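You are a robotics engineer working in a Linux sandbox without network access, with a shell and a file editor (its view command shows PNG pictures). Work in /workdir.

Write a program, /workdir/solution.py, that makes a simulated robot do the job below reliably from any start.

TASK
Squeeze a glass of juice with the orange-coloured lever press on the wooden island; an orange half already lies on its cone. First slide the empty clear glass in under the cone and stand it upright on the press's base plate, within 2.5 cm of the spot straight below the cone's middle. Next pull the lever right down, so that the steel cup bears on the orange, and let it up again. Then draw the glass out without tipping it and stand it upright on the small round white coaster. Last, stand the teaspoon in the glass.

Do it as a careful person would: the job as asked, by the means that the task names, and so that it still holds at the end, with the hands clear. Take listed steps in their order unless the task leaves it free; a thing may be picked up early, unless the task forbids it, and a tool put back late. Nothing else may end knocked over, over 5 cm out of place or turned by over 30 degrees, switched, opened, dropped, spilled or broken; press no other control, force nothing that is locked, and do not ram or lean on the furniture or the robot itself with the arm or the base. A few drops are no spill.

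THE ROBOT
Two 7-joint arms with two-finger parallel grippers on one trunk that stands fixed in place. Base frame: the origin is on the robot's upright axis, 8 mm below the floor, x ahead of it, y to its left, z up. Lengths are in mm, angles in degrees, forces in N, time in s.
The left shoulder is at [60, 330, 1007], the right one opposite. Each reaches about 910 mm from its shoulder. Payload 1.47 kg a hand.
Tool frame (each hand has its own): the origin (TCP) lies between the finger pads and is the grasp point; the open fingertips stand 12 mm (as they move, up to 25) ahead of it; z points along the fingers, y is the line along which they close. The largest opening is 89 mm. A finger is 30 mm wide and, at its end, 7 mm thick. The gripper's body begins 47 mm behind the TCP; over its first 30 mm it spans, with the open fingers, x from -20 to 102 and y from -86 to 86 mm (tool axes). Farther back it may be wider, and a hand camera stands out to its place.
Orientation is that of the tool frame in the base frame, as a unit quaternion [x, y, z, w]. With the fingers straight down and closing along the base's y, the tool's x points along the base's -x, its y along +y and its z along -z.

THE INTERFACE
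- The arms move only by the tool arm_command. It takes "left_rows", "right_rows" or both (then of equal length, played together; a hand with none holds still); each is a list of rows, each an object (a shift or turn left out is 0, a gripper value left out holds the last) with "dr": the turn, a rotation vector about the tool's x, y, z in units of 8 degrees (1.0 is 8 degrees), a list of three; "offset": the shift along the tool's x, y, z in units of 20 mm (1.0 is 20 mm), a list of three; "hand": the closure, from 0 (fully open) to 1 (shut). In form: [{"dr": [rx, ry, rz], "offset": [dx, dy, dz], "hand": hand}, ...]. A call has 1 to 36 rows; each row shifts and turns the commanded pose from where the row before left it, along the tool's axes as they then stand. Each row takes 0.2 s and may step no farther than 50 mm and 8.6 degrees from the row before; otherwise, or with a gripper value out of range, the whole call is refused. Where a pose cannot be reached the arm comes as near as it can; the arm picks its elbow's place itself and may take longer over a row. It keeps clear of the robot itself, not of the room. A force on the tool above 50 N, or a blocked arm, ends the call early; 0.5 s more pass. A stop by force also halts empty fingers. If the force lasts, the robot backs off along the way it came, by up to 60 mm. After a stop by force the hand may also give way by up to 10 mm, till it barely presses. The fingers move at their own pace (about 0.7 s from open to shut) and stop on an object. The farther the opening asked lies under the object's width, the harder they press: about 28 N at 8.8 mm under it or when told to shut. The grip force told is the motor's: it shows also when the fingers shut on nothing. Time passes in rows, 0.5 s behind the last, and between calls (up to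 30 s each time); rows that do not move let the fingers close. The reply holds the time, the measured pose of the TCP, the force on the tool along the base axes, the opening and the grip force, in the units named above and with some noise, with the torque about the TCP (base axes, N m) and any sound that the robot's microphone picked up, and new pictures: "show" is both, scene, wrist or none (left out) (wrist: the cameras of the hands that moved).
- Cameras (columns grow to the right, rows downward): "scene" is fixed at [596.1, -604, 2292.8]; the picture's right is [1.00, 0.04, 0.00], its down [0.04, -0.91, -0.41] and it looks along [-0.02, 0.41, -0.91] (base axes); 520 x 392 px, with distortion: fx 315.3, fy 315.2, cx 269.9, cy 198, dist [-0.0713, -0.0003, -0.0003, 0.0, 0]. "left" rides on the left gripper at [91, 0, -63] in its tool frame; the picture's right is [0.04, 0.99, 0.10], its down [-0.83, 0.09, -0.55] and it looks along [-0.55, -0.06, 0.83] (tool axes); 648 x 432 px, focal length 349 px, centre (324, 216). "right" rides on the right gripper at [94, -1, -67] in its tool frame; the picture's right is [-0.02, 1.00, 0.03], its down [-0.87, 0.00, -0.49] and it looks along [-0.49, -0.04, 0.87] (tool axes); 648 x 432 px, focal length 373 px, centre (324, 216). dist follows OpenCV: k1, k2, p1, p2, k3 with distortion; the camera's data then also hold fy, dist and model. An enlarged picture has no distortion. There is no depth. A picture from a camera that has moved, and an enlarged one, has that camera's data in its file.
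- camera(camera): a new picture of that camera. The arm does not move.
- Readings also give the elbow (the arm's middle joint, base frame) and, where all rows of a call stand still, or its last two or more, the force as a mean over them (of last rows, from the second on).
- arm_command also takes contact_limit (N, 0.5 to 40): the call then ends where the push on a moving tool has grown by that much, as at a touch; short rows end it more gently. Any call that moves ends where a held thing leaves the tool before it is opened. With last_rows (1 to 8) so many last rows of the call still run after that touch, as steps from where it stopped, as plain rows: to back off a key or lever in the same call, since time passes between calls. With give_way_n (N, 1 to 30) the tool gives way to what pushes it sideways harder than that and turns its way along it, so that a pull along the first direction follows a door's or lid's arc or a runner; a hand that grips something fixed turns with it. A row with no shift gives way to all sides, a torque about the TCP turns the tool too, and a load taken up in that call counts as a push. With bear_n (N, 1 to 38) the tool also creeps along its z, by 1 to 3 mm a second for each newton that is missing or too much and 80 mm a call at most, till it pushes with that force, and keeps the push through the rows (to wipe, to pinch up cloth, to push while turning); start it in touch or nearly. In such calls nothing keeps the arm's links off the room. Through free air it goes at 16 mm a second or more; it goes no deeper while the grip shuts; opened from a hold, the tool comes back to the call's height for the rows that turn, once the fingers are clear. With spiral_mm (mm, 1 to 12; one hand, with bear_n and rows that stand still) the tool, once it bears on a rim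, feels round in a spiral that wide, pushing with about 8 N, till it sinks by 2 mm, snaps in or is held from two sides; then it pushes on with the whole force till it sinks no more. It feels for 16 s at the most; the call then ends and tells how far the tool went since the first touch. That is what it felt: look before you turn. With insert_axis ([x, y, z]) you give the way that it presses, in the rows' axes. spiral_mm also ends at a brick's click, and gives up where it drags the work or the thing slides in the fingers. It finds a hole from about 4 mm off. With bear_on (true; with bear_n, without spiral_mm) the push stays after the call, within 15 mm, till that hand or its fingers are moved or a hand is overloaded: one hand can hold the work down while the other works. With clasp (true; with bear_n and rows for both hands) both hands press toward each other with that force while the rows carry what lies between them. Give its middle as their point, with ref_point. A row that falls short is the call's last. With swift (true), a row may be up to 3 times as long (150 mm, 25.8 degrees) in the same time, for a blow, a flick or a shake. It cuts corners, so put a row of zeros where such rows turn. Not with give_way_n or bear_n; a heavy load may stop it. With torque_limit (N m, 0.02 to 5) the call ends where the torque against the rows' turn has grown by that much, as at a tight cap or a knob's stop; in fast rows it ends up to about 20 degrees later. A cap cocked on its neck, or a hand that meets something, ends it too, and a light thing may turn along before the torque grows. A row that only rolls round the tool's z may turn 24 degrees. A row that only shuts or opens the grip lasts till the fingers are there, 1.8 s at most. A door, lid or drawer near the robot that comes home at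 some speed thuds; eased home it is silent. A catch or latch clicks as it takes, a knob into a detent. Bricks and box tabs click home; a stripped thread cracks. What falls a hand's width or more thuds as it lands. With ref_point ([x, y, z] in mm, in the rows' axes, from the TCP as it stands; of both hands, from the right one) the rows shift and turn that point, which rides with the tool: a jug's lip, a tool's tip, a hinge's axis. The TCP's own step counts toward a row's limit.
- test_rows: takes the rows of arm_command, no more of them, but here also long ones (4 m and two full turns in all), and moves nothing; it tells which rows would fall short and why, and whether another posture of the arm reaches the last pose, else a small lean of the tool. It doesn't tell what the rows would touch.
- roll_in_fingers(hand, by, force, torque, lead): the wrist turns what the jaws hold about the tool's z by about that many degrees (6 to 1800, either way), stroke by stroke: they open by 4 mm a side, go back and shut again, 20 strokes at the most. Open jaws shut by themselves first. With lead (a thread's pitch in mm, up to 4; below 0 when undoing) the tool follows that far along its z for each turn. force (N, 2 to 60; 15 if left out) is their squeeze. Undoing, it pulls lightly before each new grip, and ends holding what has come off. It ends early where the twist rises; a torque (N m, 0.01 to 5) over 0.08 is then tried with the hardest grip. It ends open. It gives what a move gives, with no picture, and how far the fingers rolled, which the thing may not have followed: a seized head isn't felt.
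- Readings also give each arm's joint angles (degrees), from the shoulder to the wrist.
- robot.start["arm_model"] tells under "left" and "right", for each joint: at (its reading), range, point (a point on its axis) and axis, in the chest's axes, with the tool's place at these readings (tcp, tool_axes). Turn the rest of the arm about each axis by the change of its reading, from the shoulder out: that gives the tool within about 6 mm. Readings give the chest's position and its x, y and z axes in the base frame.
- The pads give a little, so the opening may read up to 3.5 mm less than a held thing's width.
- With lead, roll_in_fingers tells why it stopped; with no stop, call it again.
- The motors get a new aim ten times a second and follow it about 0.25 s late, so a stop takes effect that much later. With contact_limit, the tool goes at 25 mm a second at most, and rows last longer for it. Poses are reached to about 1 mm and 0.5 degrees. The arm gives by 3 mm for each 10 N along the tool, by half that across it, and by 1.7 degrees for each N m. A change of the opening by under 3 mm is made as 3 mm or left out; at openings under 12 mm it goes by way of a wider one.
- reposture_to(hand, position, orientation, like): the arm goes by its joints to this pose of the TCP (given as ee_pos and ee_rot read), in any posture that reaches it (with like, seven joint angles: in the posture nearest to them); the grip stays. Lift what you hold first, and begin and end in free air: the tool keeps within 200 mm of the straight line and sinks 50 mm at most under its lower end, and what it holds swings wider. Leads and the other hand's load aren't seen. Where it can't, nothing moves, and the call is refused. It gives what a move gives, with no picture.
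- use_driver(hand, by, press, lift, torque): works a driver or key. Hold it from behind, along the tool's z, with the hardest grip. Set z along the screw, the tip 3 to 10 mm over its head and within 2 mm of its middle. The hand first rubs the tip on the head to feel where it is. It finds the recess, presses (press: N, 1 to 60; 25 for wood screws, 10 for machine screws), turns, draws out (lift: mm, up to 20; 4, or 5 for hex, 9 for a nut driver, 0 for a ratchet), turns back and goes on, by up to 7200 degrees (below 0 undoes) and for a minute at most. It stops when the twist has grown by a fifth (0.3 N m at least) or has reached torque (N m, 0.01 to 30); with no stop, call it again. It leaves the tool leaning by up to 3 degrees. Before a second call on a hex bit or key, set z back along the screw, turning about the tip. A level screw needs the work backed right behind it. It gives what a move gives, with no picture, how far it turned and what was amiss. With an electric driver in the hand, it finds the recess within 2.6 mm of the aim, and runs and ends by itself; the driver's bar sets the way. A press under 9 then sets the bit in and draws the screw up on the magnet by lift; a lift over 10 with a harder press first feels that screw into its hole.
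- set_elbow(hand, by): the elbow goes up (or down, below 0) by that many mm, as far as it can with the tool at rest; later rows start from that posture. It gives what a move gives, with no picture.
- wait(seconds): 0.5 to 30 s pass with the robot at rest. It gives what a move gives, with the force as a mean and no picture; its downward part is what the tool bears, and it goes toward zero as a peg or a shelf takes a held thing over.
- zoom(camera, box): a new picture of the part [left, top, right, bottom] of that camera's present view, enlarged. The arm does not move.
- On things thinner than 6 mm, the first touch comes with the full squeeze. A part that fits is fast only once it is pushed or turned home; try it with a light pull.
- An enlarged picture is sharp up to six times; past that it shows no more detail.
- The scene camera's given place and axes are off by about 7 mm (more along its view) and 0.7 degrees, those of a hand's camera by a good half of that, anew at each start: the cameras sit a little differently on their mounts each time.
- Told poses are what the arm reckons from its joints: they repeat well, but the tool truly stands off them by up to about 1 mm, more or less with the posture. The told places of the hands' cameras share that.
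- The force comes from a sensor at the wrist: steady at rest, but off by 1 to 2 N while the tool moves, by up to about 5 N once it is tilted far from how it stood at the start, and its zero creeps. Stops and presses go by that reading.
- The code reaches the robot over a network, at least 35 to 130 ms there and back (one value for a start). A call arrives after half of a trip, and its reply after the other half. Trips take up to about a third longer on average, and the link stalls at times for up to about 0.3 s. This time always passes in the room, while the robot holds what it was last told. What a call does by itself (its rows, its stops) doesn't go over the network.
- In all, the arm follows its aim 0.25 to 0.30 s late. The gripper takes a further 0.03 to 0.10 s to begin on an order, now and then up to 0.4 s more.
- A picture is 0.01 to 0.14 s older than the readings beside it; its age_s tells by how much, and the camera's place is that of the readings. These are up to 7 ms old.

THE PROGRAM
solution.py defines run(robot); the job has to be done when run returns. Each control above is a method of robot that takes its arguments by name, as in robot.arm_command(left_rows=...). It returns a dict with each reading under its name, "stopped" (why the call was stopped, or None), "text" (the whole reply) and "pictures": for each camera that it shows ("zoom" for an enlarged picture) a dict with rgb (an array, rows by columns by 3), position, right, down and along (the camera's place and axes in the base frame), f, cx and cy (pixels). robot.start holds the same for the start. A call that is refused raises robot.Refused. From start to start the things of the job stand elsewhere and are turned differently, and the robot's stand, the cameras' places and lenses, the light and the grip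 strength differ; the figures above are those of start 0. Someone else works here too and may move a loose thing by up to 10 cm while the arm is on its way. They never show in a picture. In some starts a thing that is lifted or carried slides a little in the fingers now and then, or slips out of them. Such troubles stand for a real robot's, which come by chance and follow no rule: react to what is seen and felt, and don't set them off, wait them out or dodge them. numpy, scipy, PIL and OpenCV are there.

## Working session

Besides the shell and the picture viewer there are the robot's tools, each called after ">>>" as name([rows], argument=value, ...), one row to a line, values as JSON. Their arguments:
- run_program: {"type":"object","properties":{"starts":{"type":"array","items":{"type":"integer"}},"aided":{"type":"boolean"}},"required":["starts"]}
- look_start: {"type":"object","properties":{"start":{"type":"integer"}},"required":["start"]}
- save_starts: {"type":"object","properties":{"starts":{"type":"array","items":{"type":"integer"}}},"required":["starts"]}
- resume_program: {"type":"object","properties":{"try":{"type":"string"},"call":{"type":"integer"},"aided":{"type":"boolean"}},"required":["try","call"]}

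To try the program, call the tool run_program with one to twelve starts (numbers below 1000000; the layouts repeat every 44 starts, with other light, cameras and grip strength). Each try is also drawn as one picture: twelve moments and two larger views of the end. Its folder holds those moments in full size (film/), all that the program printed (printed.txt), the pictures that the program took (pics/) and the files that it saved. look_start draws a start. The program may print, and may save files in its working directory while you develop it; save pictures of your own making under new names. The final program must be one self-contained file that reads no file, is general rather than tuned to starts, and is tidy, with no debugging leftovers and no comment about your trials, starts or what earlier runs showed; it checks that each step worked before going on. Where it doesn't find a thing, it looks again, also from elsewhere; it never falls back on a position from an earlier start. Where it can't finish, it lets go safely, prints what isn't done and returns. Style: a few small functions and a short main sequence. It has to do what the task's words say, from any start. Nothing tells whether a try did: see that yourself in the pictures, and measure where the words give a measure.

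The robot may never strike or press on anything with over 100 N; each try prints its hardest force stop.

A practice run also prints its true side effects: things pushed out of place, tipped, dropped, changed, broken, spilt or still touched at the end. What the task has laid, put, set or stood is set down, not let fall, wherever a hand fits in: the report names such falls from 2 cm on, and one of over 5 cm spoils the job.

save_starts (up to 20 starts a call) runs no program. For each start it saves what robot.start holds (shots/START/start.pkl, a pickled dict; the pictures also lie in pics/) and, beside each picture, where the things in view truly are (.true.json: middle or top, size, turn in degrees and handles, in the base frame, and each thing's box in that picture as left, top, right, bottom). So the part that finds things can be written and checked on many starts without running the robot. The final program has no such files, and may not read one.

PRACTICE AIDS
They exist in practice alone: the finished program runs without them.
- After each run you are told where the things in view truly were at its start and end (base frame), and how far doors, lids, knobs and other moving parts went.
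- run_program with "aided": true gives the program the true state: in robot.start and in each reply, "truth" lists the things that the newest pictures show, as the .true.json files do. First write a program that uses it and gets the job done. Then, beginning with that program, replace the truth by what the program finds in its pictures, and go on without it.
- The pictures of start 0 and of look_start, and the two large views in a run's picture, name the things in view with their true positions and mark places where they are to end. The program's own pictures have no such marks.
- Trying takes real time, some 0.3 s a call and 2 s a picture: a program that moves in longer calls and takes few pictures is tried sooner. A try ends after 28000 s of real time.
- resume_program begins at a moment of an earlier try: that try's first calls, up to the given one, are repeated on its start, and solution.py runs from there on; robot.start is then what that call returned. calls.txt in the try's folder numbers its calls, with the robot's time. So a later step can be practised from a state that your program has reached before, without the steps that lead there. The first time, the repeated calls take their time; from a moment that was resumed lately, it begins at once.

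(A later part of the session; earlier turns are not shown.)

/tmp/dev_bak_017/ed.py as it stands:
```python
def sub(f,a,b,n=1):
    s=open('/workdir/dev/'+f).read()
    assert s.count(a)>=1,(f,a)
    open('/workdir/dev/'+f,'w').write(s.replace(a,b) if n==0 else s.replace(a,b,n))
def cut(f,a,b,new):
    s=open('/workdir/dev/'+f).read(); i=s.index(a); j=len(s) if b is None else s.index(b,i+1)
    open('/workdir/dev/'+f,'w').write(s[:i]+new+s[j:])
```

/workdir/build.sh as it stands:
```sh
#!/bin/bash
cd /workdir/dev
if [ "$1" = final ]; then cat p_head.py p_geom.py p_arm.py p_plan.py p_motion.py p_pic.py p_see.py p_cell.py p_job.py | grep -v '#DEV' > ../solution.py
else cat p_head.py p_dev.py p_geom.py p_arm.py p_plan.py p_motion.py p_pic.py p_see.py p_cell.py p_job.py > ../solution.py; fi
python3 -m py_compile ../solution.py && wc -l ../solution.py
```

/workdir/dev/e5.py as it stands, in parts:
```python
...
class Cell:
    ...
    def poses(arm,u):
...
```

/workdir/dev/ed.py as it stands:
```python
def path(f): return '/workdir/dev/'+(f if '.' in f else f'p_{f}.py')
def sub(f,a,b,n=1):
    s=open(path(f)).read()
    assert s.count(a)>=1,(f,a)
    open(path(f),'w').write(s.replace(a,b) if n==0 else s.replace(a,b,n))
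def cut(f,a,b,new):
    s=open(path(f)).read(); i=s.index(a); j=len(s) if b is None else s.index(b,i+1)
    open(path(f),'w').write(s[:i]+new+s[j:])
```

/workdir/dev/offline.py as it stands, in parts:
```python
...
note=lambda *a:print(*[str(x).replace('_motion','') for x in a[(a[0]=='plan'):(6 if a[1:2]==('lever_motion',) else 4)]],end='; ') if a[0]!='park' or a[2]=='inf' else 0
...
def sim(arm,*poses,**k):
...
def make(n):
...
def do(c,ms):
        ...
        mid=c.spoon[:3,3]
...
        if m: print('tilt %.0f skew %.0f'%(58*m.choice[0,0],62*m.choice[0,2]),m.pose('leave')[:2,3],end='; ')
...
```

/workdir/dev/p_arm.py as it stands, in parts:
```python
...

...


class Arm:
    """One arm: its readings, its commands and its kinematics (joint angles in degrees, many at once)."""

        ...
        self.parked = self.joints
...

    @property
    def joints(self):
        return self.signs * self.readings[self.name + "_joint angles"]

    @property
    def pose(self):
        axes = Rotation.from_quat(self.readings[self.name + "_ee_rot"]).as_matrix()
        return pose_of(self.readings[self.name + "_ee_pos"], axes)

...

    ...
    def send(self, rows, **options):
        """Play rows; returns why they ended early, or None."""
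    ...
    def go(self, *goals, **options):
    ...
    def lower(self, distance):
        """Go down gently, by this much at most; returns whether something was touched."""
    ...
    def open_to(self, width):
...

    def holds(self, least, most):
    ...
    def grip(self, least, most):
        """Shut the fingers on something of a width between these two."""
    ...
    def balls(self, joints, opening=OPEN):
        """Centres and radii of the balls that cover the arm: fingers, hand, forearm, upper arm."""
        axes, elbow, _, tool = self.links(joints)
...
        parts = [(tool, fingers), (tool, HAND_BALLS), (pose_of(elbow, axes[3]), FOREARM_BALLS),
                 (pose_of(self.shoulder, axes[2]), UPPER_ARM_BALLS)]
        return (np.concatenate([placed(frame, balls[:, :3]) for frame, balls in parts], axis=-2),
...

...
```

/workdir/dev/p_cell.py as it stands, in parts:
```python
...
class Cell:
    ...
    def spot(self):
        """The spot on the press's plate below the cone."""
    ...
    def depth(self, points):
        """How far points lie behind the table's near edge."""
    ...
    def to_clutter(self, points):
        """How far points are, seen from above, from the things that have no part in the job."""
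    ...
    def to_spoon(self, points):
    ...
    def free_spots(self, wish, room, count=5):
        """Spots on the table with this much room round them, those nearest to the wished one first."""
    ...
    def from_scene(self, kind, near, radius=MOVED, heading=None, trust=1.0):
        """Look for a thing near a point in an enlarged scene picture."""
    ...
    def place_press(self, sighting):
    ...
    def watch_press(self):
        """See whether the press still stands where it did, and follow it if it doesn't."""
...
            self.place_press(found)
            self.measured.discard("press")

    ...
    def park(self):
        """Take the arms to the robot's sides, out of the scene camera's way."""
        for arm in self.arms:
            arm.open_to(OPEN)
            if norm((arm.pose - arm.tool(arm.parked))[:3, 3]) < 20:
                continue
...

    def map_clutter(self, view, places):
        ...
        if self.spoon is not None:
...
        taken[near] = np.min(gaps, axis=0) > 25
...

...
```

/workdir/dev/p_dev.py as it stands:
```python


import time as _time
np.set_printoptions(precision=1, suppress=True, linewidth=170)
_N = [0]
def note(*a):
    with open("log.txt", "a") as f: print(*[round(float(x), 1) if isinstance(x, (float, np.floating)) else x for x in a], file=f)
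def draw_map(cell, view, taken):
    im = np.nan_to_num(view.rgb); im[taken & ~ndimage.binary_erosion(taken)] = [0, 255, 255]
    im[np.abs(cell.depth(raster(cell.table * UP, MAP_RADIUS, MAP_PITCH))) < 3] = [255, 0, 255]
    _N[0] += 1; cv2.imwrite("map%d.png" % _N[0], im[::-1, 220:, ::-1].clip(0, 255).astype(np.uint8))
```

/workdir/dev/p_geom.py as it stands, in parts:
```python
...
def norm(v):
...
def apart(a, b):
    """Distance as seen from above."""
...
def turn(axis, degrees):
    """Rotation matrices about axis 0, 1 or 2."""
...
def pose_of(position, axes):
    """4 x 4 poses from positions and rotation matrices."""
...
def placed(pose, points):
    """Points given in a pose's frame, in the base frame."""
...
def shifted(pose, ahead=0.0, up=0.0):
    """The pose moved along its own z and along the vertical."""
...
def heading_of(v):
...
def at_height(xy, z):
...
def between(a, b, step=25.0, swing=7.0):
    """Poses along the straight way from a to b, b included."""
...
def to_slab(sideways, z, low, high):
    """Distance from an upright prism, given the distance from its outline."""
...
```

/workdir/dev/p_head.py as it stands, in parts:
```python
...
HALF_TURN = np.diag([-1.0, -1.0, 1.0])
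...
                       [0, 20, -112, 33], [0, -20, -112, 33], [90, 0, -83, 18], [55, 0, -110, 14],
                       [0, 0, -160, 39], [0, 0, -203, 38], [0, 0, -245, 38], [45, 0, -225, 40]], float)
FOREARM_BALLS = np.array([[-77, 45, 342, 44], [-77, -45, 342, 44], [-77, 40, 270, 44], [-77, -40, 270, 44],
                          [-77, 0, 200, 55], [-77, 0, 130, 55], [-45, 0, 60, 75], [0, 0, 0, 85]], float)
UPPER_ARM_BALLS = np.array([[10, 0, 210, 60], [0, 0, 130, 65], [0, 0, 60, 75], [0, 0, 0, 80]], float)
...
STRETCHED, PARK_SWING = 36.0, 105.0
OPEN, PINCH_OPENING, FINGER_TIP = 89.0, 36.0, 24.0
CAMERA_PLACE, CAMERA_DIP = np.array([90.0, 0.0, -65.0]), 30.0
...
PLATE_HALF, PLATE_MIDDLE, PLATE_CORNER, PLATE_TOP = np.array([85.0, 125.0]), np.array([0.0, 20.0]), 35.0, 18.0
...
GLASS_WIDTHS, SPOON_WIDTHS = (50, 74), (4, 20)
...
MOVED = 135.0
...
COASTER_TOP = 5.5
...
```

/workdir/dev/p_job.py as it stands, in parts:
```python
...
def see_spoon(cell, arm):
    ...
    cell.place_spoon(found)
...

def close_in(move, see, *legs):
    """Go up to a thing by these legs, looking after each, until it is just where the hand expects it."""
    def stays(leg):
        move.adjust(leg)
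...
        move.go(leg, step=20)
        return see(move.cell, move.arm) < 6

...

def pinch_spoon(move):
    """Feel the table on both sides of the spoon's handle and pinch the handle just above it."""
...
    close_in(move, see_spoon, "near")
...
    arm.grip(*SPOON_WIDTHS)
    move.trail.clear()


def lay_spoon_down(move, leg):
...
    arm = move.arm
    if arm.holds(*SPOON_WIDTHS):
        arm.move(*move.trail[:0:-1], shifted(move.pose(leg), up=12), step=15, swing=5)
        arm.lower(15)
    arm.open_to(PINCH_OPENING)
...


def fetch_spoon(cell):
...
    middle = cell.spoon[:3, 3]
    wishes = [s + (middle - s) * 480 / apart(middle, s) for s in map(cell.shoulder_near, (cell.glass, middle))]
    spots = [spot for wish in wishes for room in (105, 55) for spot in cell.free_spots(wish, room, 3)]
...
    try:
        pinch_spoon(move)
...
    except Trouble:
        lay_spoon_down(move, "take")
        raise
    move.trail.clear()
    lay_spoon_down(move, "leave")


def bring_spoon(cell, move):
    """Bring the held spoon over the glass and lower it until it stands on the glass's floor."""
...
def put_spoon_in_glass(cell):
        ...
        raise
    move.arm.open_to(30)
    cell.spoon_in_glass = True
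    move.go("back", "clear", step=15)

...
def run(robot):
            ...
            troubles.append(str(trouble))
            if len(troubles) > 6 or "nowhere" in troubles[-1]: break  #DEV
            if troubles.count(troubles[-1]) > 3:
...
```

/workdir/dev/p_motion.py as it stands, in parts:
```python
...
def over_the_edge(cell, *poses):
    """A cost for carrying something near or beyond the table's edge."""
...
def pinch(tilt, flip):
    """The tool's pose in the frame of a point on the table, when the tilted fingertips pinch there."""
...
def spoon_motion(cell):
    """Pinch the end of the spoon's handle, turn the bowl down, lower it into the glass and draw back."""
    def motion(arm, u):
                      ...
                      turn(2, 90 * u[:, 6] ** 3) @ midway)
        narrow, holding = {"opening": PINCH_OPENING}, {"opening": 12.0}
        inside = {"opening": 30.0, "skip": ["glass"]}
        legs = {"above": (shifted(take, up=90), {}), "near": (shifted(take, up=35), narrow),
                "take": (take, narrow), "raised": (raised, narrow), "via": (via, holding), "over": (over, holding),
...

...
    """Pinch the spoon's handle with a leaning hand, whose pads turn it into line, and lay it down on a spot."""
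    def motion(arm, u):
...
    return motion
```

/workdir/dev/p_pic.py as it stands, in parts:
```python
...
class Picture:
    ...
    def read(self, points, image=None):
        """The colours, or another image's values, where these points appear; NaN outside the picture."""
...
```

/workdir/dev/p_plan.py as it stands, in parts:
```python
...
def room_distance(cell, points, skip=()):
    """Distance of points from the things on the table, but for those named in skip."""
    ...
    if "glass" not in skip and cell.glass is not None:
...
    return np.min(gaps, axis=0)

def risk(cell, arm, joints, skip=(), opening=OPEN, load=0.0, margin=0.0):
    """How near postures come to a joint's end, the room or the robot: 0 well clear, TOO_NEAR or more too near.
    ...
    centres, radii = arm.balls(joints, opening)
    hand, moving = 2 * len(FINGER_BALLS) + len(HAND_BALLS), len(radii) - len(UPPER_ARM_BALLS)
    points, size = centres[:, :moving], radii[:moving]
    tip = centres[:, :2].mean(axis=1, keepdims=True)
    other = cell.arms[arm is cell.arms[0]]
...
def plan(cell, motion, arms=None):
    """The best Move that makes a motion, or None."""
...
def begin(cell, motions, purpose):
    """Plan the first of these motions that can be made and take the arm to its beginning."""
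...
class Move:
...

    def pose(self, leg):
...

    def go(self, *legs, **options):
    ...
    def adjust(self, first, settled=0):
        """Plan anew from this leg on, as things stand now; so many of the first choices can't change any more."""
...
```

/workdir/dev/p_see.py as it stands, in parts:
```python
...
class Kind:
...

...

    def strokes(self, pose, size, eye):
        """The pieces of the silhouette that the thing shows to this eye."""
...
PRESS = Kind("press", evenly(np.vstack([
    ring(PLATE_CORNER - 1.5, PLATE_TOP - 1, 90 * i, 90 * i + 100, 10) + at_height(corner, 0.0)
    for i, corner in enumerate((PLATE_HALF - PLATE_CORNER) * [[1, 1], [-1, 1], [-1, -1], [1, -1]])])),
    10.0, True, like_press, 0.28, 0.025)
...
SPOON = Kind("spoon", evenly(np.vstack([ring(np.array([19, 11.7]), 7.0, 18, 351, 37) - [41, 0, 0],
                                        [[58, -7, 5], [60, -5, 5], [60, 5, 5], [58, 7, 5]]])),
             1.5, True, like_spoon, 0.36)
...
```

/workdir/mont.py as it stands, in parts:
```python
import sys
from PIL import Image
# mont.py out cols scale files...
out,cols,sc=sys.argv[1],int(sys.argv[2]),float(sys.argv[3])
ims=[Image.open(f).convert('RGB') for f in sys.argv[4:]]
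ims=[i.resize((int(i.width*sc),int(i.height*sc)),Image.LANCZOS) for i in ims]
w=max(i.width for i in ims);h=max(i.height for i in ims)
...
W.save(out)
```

```bash
cd /workdir && export OMP_NUM_THREADS=1 && cat > /tmp/e.py <<'E'
exec(open('dev/ed.py').read())
# hand model
sub('head','''# Balls (x, y, z, radius) that cover the hand without its fingers, the forearm and the upper arm.
HAND_BALLS = np.array([[0, 72, -60, 15], [0, -72, -60, 15], [0, 26, -70, 26], [0, -26, -70, 26],
''','''# Balls (x, y, z, radius) that cover a shut finger with its knuckle, the rest of the hand, and the arm.
FINGER_BALLS = np.array([[0, 3, 6, 15], [0, 9, -20, 17], [0, 24, -40, 19]], float)
HAND_BALLS = np.array([[0, 46, -70, 19], [0, -46, -70, 19], [0, 26, -70, 26], [0, -26, -70, 26],
''')
sub('head','''OPEN, FETCH_OPENING, PINCH_OPENING = 89.0, 60.0, 36.0
# How far the fingertips stand ahead of the TCP at the pinch's opening, and by how much less at the fetch's.
FINGER_TIP, FETCH_SHORTFALL = 24.0, 3.5''','''OPEN, PINCH_OPENING, FINGER_TIP = 89.0, 36.0, 24.0''')
sub('arm','''class Arm:''','''def shortfall(opening):
    """How much less far the fingers reach at this opening than at the pinch's, as they swing on their knuckles."""
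    return np.interp(opening, [PINCH_OPENING, 50, 60, 75, OPEN], [0, 1.6, 3.5, 7.2, 12])


class Arm:''')
sub('arm','''        fingers = np.array([[0, side * (opening / 2 + 3), z, 15] for side in (1, -1) for z in (3, -25)])
        parts = [(tool, fingers), (tool, HAND_BALLS), (pose_of(elbow, axes[3]), FOREARM_BALLS),
                 (pose_of(self.shoulder, axes[2]), UPPER_ARM_BALLS)]''','''        finger = FINGER_BALLS + [0, opening / 2, -shortfall(opening), 0]
        fingers = np.stack([finger, finger * [1, -1, 1, 1]], axis=1).reshape(-1, 4)
        parts = [(tool, fingers), (tool, HAND_BALLS), (pose_of(elbow, axes[3]), FOREARM_BALLS),
                 (pose_of(self.shoulder, axes[2]), UPPER_ARM_BALLS)]''')
sub('plan','hand, moving = 4 + len(HAND_BALLS),','hand, moving = 2 * len(FINGER_BALLS) + len(HAND_BALLS),')
sub('plan','tip = centres[:, [0, 2]].mean','tip = centres[:, :2].mean')
sub('plan','''        gaps.append(to_slab(apart(points, cell.glass) - 35, height, 0, cell.glass[2] - cell.table + 92))
''','''        top = cell.glass[2] - cell.table + (128 if cell.spoon_in_glass else 92)
        gaps.append(to_slab(apart(points, cell.glass) - 35, height, 0, top))
    if cell.coaster is not None:
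        gaps.append(to_slab(apart(points, cell.coaster) - 50, height, -99, COASTER_TOP))
''')
sub('cell','''            gaps += [apart(points, self.coaster) - 50, self.to_spoon(points)]''','''            gaps.append(self.to_spoon(points))''')
# press alarm
cut('cell','''        middle = placed(self.press, [at_height(PLATE_MIDDLE''','''            self.place_press(found)
            self.measured''','''        known = self.press @ pose_of(at_height(PLATE_MIDDLE, 0.0), np.eye(3))
        found = self.from_scene(PRESS, known[:3, 3], heading=heading_of(known[:3, 0]), trust=1.5)
        if found and PRESS.shift(known, found.pose) > 22:
            note("PRESS MOVED", found.place - known[:3, 3])  #DEV
''')
sub('see','''    def strokes(self, pose, size, eye):''','''    def shift(self, before, after):
        """How far the outline has moved at the most between two poses."""
        return norm(placed(after - before, self.outline)).max()

    def strokes(self, pose, size, eye):''')
sub('job','return norm(placed(cell.spoon - before, SPOON.outline)).max()','return SPOON.shift(before, cell.spoon)')
# spoon motions
sub('motion','''legs = {"above": (shifted(take, up=90), narrow), "near"''','''legs = {"above": (shifted(take, up=90), {}), "near"''')
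sub('motion','narrow, holding = {"opening": 40.0}','narrow, holding = {"opening": PINCH_OPENING}')
cut('motion','def fetch_motion',None,'''def fetch_motion(cell, spot, opening):
    """Pinch the spoon's handle with a leaning hand, whose pads turn it into line, and lay it down on a spot."""
    def motion(arm, u):
        tilt, skew, along = 58 * u[:, 0], (1.5 * opening - 28) * u[:, 2], 18 + 30 * u[:, 3:4]
        hold, narrow = pose_of(along * [1, 0, 0], turn(2, skew)) @ pinch(tilt, u[:, 1] > 0), {"opening": opening}
        take, leave = cell.spoon @ hold, pose_of(spot, cell.spoon[:3, :3] @ turn(2, 60 * u[:, 4] ** 3)) @ hold
        raised, over = shifted(take, up=18), shifted(leave, up=18)
        via = pose_of((raised + over)[:, :3, 3] / 2 + at_height(170 * u[:, 5:7] ** 3, 0.0), raised[:, :3, :3])
        legs = {"above": (shifted(take, -70, 30), {}), "near": (shifted(take, up=25), narrow),
                "take": (take, narrow), "raised": (raised, narrow), "via": (via, narrow), "over": (over, narrow),
                "leave": (leave, narrow), "clear": (shifted(leave, -40, 60), narrow)}
        swept = placed(np.array(between(raised, via) + between(via, over)) @ np.linalg.inv(hold), SPOON.outline[::20])
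        blocked = room_distance(cell, swept).min(axis=(0, 2)) < 3
        cost = (tilt / 45) ** 2 + (skew / 15) ** 2 + u[:, 3] ** 2 + over_the_edge(cell, via)
        return legs, np.where(blocked, np.inf, cost)
    return motion
''')
cut('job','def pinch_spoon','def bring_spoon','''def pinch_spoon(move):
    """Feel the table on both sides of the spoon's handle and pinch the handle just above it."""
    arm, opening = move.arm, move.legs["take"][1]["opening"]
    close_in(move, see_spoon, "near")
    low = shifted(move.pose("take"), shortfall(opening))
    arm.go(shifted(low, up=9), step=5, contact_limit=3)
    arm.lower(17)
    note("   touch", arm.pose[2, 3] - low[2, 3], arm.force)  #DEV
    arm.go(shifted(arm.aim, -shortfall(opening), 0.8))
    arm.grip(*SPOON_WIDTHS)
    move.trail.clear()


def lay_spoon_down(move, leg):
    """Lay the spoon, if it is still held, where this leg has it, and lift the hand off the table."""
    arm = move.arm
    if arm.holds(*SPOON_WIDTHS):
        arm.move(*move.trail[:0:-1], shifted(move.pose(leg), up=12), step=15, swing=5)
        arm.lower(15)
    arm.open_to(PINCH_OPENING)
    if arm.pose[2, 3] < move.cell.table + 90:
        arm.move(shifted(arm.aim, up=20), shifted(arm.aim, -40, 50), step=20)


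def fetch_spoon(cell):
    """Lay the spoon in the open, well within reach of the arm nearer to the glass, or else of the one nearer to it."""
    middle = cell.spoon[:3, 3]
    wishes = [s + (middle - s) * 480 / apart(middle, s) for s in map(cell.shoulder_near, (cell.glass, middle))]
    spots = [spot for wish in wishes for room in (105, 55) for spot in cell.free_spots(wish, room, 3)]
    motions = [fetch_motion(cell, spot, opening) for spot in spots for opening in (60.0, PINCH_OPENING)]
    move = begin(cell, motions, "reach the spoon")
    try:
        pinch_spoon(move)
        move.go("raised", "via", "over", step=12)
    except Trouble:
        lay_spoon_down(move, "take")
        raise
    move.trail.clear()
    lay_spoon_down(move, "leave")


''')
sub('job','''        pinch_spoon(move)
        move.trail.clear()
        cell.spoon_taken''','''        pinch_spoon(move)
        cell.spoon_taken''')
sub('job','''    move.arm.open_to(30)
''','''    move.arm.open_to(30)
    cell.spoon_in_glass = True
''')
sub('job','''        move.adjust(leg)
        move.go(leg, step=20)
''','''        move.adjust(leg)
        move.arm.open_to(move.legs[leg][1].get("opening", OPEN))
        move.go(leg, step=20)
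''')
sub('plan','''    def pose(self, leg):
        return self.motion(self.arm, self.choice)[0][leg][0][0]
''','''    @property
    def legs(self):
        return self.motion(self.arm, self.choice)[0]

    def pose(self, leg):
        return self.legs[leg][0][0]
''')
sub('arm','''        self.send([{"hand": float(np.clip(1 - width / OPEN, 0, 1))}, {}])''','''        if abs(self.opening - width) > 3:
            self.send([{"hand": float(1 - width / OPEN)}, {}])''')
sub('cell','''            if arm.opening < OPEN - 3:
                arm.open_to(OPEN)
''','''            arm.open_to(OPEN)
''')
sub('job','if len(troubles) > 3 or','if len(troubles) > 6 or')
sub('offline.py','[fetch_motion(c,p) for s in','[fetch_motion(c,p,o) for s in')
sub('offline.py','room,3)])','room,3) for o in (60.,36.)])')
E
python3 /tmp/e.py && ./build.sh; python3 dev/offline.py 27 29 18 | cut -c130- & python3 dev/offline.py 19 2 3| cut -c130-; wait
```

```text
1459 ../solution.py
2.5; NOPLAN spoon; fetch right 7.9; tilt -53 skew 23 [ 157.9 -795.5]; spoon right 14.3; 12s
spoon left 5.5; 11s
OPLAN spoon; fetch right 1.8; tilt -23 skew 1 [ 558.8 -444.9]; spoon right 1.8; 13s
ss left 3.3; glass right 2.4; NOPLAN spoon; fetch left 9.2; tilt -58 skew 29 [ 660.6 -144.7]; spoon right 3.1; 15s
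8; NOPLAN spoon; fetch right 8.9; tilt -36 skew 33 [ 638.5 -294.8]; spoon right 1.9; 13s
8; spoon right 4.6; 10s
```

```bash
cd /workdir && export OMP_NUM_THREADS=1 && cat > dev/t_near.py <<'E'
import sys; args=list(map(int,sys.argv[1:])); sys.argv=sys.argv[:1]
exec(open('/workdir/dev/offline.py').read())
note=lambda *a:print(*[str(x).replace('_motion','') for x in a[1:4]],end='; ') if a[0]=='plan' else print('N',end='') if a[0]=='NOPLAN' else 0
rng=np.random.default_rng(args[0])
for n in args:
  c=make(n); c.park(); c.glass=c.coaster
  for k in range(4):
    while True:
        c.spoon=pose_of(at_height(c.coaster+turn(2,rng.uniform(0,360))[:,0]*rng.uniform(55,135),c.table),turn(2,rng.uniform(0,360)))
        o=placed(c.spoon,SPOON.outline)
        if apart(o,c.coaster).min()>45 and c.depth(o).min()>0 and c.to_clutter(o).min()>0: break
    t0=time.time(); print(n,'mid %.0f end %.0f:'%(apart(c.spoon[:3,3],c.coaster),apart(placed(c.spoon,[[47,0,0]])[0],c.coaster)),end=' ')
    for k in range(3):
        m=plan(c,spoon_motion(c))
        if m: break
        mid=c.spoon[:3,3]
        m=do(c,[fetch_motion(c,p,o) for s in map(c.shoulder_near,(c.glass,mid)) for room in (105,55) for p in c.free_spots(s+(mid-s)*480/apart(s,mid),room,3) for o in (60.,36.)])
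        if not m: break
        print('o%.0f'%m.legs['take'][1]['opening'],m.choice[0,:4],end=' ')
        c.spoon=m.pose('leave')@np.linalg.inv(m.pose('take'))@c.spoon; c.park()
    print('%.0fs'%(time.time()-t0),flush=True)
E
python3 dev/t_near.py 15 19 3 & python3 dev/t_near.py 0 8 22; wait
```

```text
15 mid 120 end 101: spoon right 6.6; 1s
0 mid 113 end 158: spoon right 2.5; 1s
0 mid 124 end 99: spoon right 12.5; 1s
15 mid 101 end 141: spoon right 1.9; 1s
15 mid 83 end 92: spoon right 7.0; 1s
15 mid 118 end 153: spoon right 2.8; 1s
0 mid 89 end 95: Nfetch right 5.6; o60 [-0.5  0.3 -0.2 -1. ] spoon right 2.1; 4s
19 mid 130 end 85: spoon right 2.9; 1s
0 mid 109 end 63: Nfetch right 7.0; o60 [ 0.4 -0.1 -0.4 -0.6] spoon right 2.0; 4s
19 mid 86 end 72: Nfetch right 20.6; o60 [-0.3  0.2  0.8  0.7] spoon right 1.9; 4s
19 mid 131 end 151: spoon right 1.8; 1s
19 mid 118 end 84: spoon right 9.0; 1s
3 mid 75 end 97: spoon right 2.3; 1s
8 mid 110 end 96: Nfetch right 3.2; o60 [-0.1  0.8 -0.  -0.9] spoon right 2.3; 5s
3 mid 109 end 135: spoon right 2.3; 1s
3 mid 71 end 92: spoon right 3.9; 1s
8 mid 97 end 62: Nfetch right 2.3; o60 [-0.5  0.8 -0.  -0.3] spoon right 1.9; 5s
3 mid 62 end 72: Nfetch right 6.9; o60 [ 1.  -0.8  0.   0.9] spoon right 2.0; 4s
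8 mid 73 end 83: Nfetch right 10.6; o60 [ 0.7 -0.8  0.6  0.3] spoon right 2.4; 4s
8 mid 122 end 117: spoon right 2.7; 1s
22 mid 125 end 151: spoon right 5.1; 1s
22 mid 73 end 86: Nfetch right 9.2; o60 [-0.9  0.9  0.4 -0.8] spoon right 2.9; 4s
22 mid 71 end 68: Nfetch right 7.1; o60 [-0.5  0.3 -0.2 -0.9] spoon right 1.9; 4s
22 mid 130 end 159: spoon right 3.1; 1s
```

```bash
cd /workdir && export OMP_NUM_THREADS=1 && cat > /tmp/t.py <<'E'
import sys; sys.argv=sys.argv[:1]
exec(open('/workdir/dev/offline.py').read())
c=make(19); c.park(); c.glass=c.coaster
mid=c.spoon[:3,3]
m=do(c,[fetch_motion(c,p,o) for s in map(c.shoulder_near,(c.glass,mid)) for room in (105,55) for p in c.free_spots(s+(mid-s)*480/apart(s,mid),room,3) for o in (60.,36.)])
c.spoon=m.pose('leave')@np.linalg.inv(m.pose('take'))@c.spoon; c.park(); print(c.spoon[:3,3],c.to_clutter(c.spoon[:3,3]),c.arms[1].joints-c.arms[1].parked)
m=plan(c,spoon_motion(c)); sim(m.arm,*m.way)
for k,(p,o) in m.legs.items():
    sim(m.arm,p[0]); b,r=m.arm.balls(m.arm.joints[None],o.get('opening',89)); print(k,risk(c,m.arm,m.arm.joints[None],**o),(room_distance(c,b,o.get('skip',()))-r).round()[0,:18])
os.system('cp /tmp/map1.png /tmp/b.png')
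E
python3 /tmp/t.py; python3 mont.py /tmp/a.png 2 1.5 /tmp/b.png runs/017_start19/map6.png
```

```text
fetch right 6.9; [ 160.6 -799.2  906. ] 190.0657780874821 [ 65.9 -28.7   8.5  -8.4 -23.7  34.   50.2]
spoon right 1.9; above [0.] [115. 177. 108. 183.  96. 196. 120. 191. 135. 174. 150. 184. 118. 162. 187. 219. 252. 236.]
near [0.] [138. 153. 130. 163. 114. 169. 111. 174. 124. 157. 127. 160.  84. 127. 156. 181. 209. 189.]
take [0.1] [131. 147. 130. 152. 114. 164. 111. 172. 124. 154. 120. 149.  74. 112. 141. 161. 185. 161.]
raised [0.] [145. 175. 146. 187. 141. 202. 158. 221. 166. 202. 189. 217. 167. 209. 231. 266. 302. 290.]
via [0.] [121. 125. 134. 139. 144. 153. 167. 178. 159. 165. 185. 188. 128. 172. 218. 255. 292. 252.]
over [0.] [109. 109. 114. 114. 118. 118. 134. 134. 124. 124. 141. 141.  77. 122. 170. 206. 229. 204.]
leave [0.] [ 97.  97. 101. 101. 105. 105. 117. 117. 108. 108. 123. 123.  57. 102. 150. 186. 222. 184.]
back [0.] [145. 145. 155. 156. 167. 167. 187. 187. 178. 178. 202. 202. 146. 189. 229. 228. 232. 224.]
clear [0.] [202. 202. 215. 215. 223. 226. 215. 247. 227. 238. 217. 256. 202. 247. 227. 230. 237. 234.]
```

View /tmp/a.png

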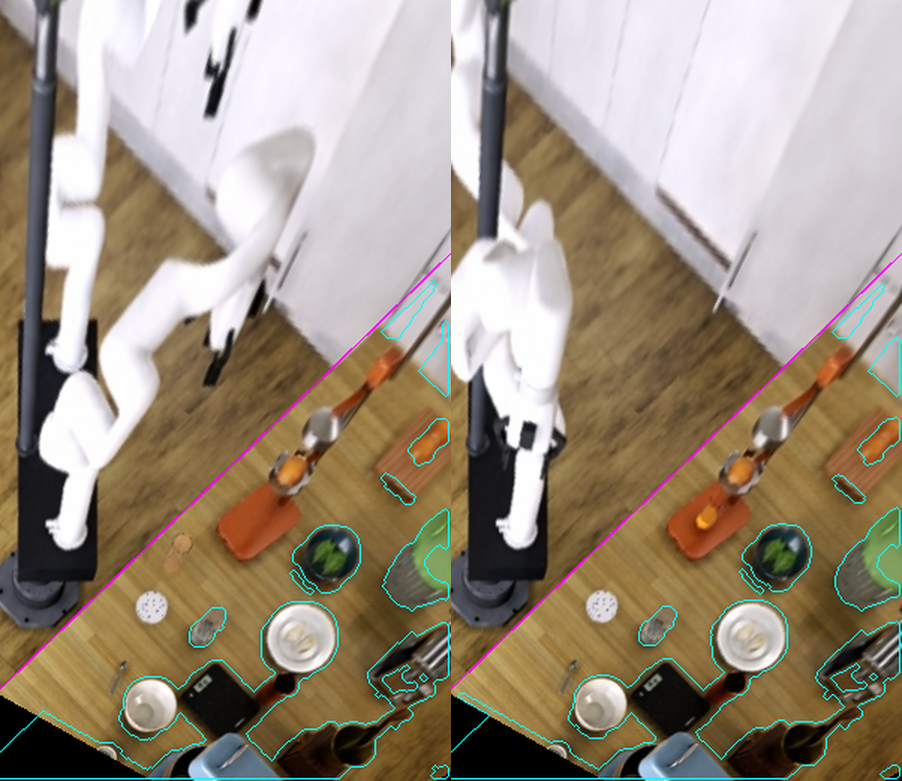

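```bash
cd /workdir && ./build.sh
```

```text
1459 ../solution.py
```

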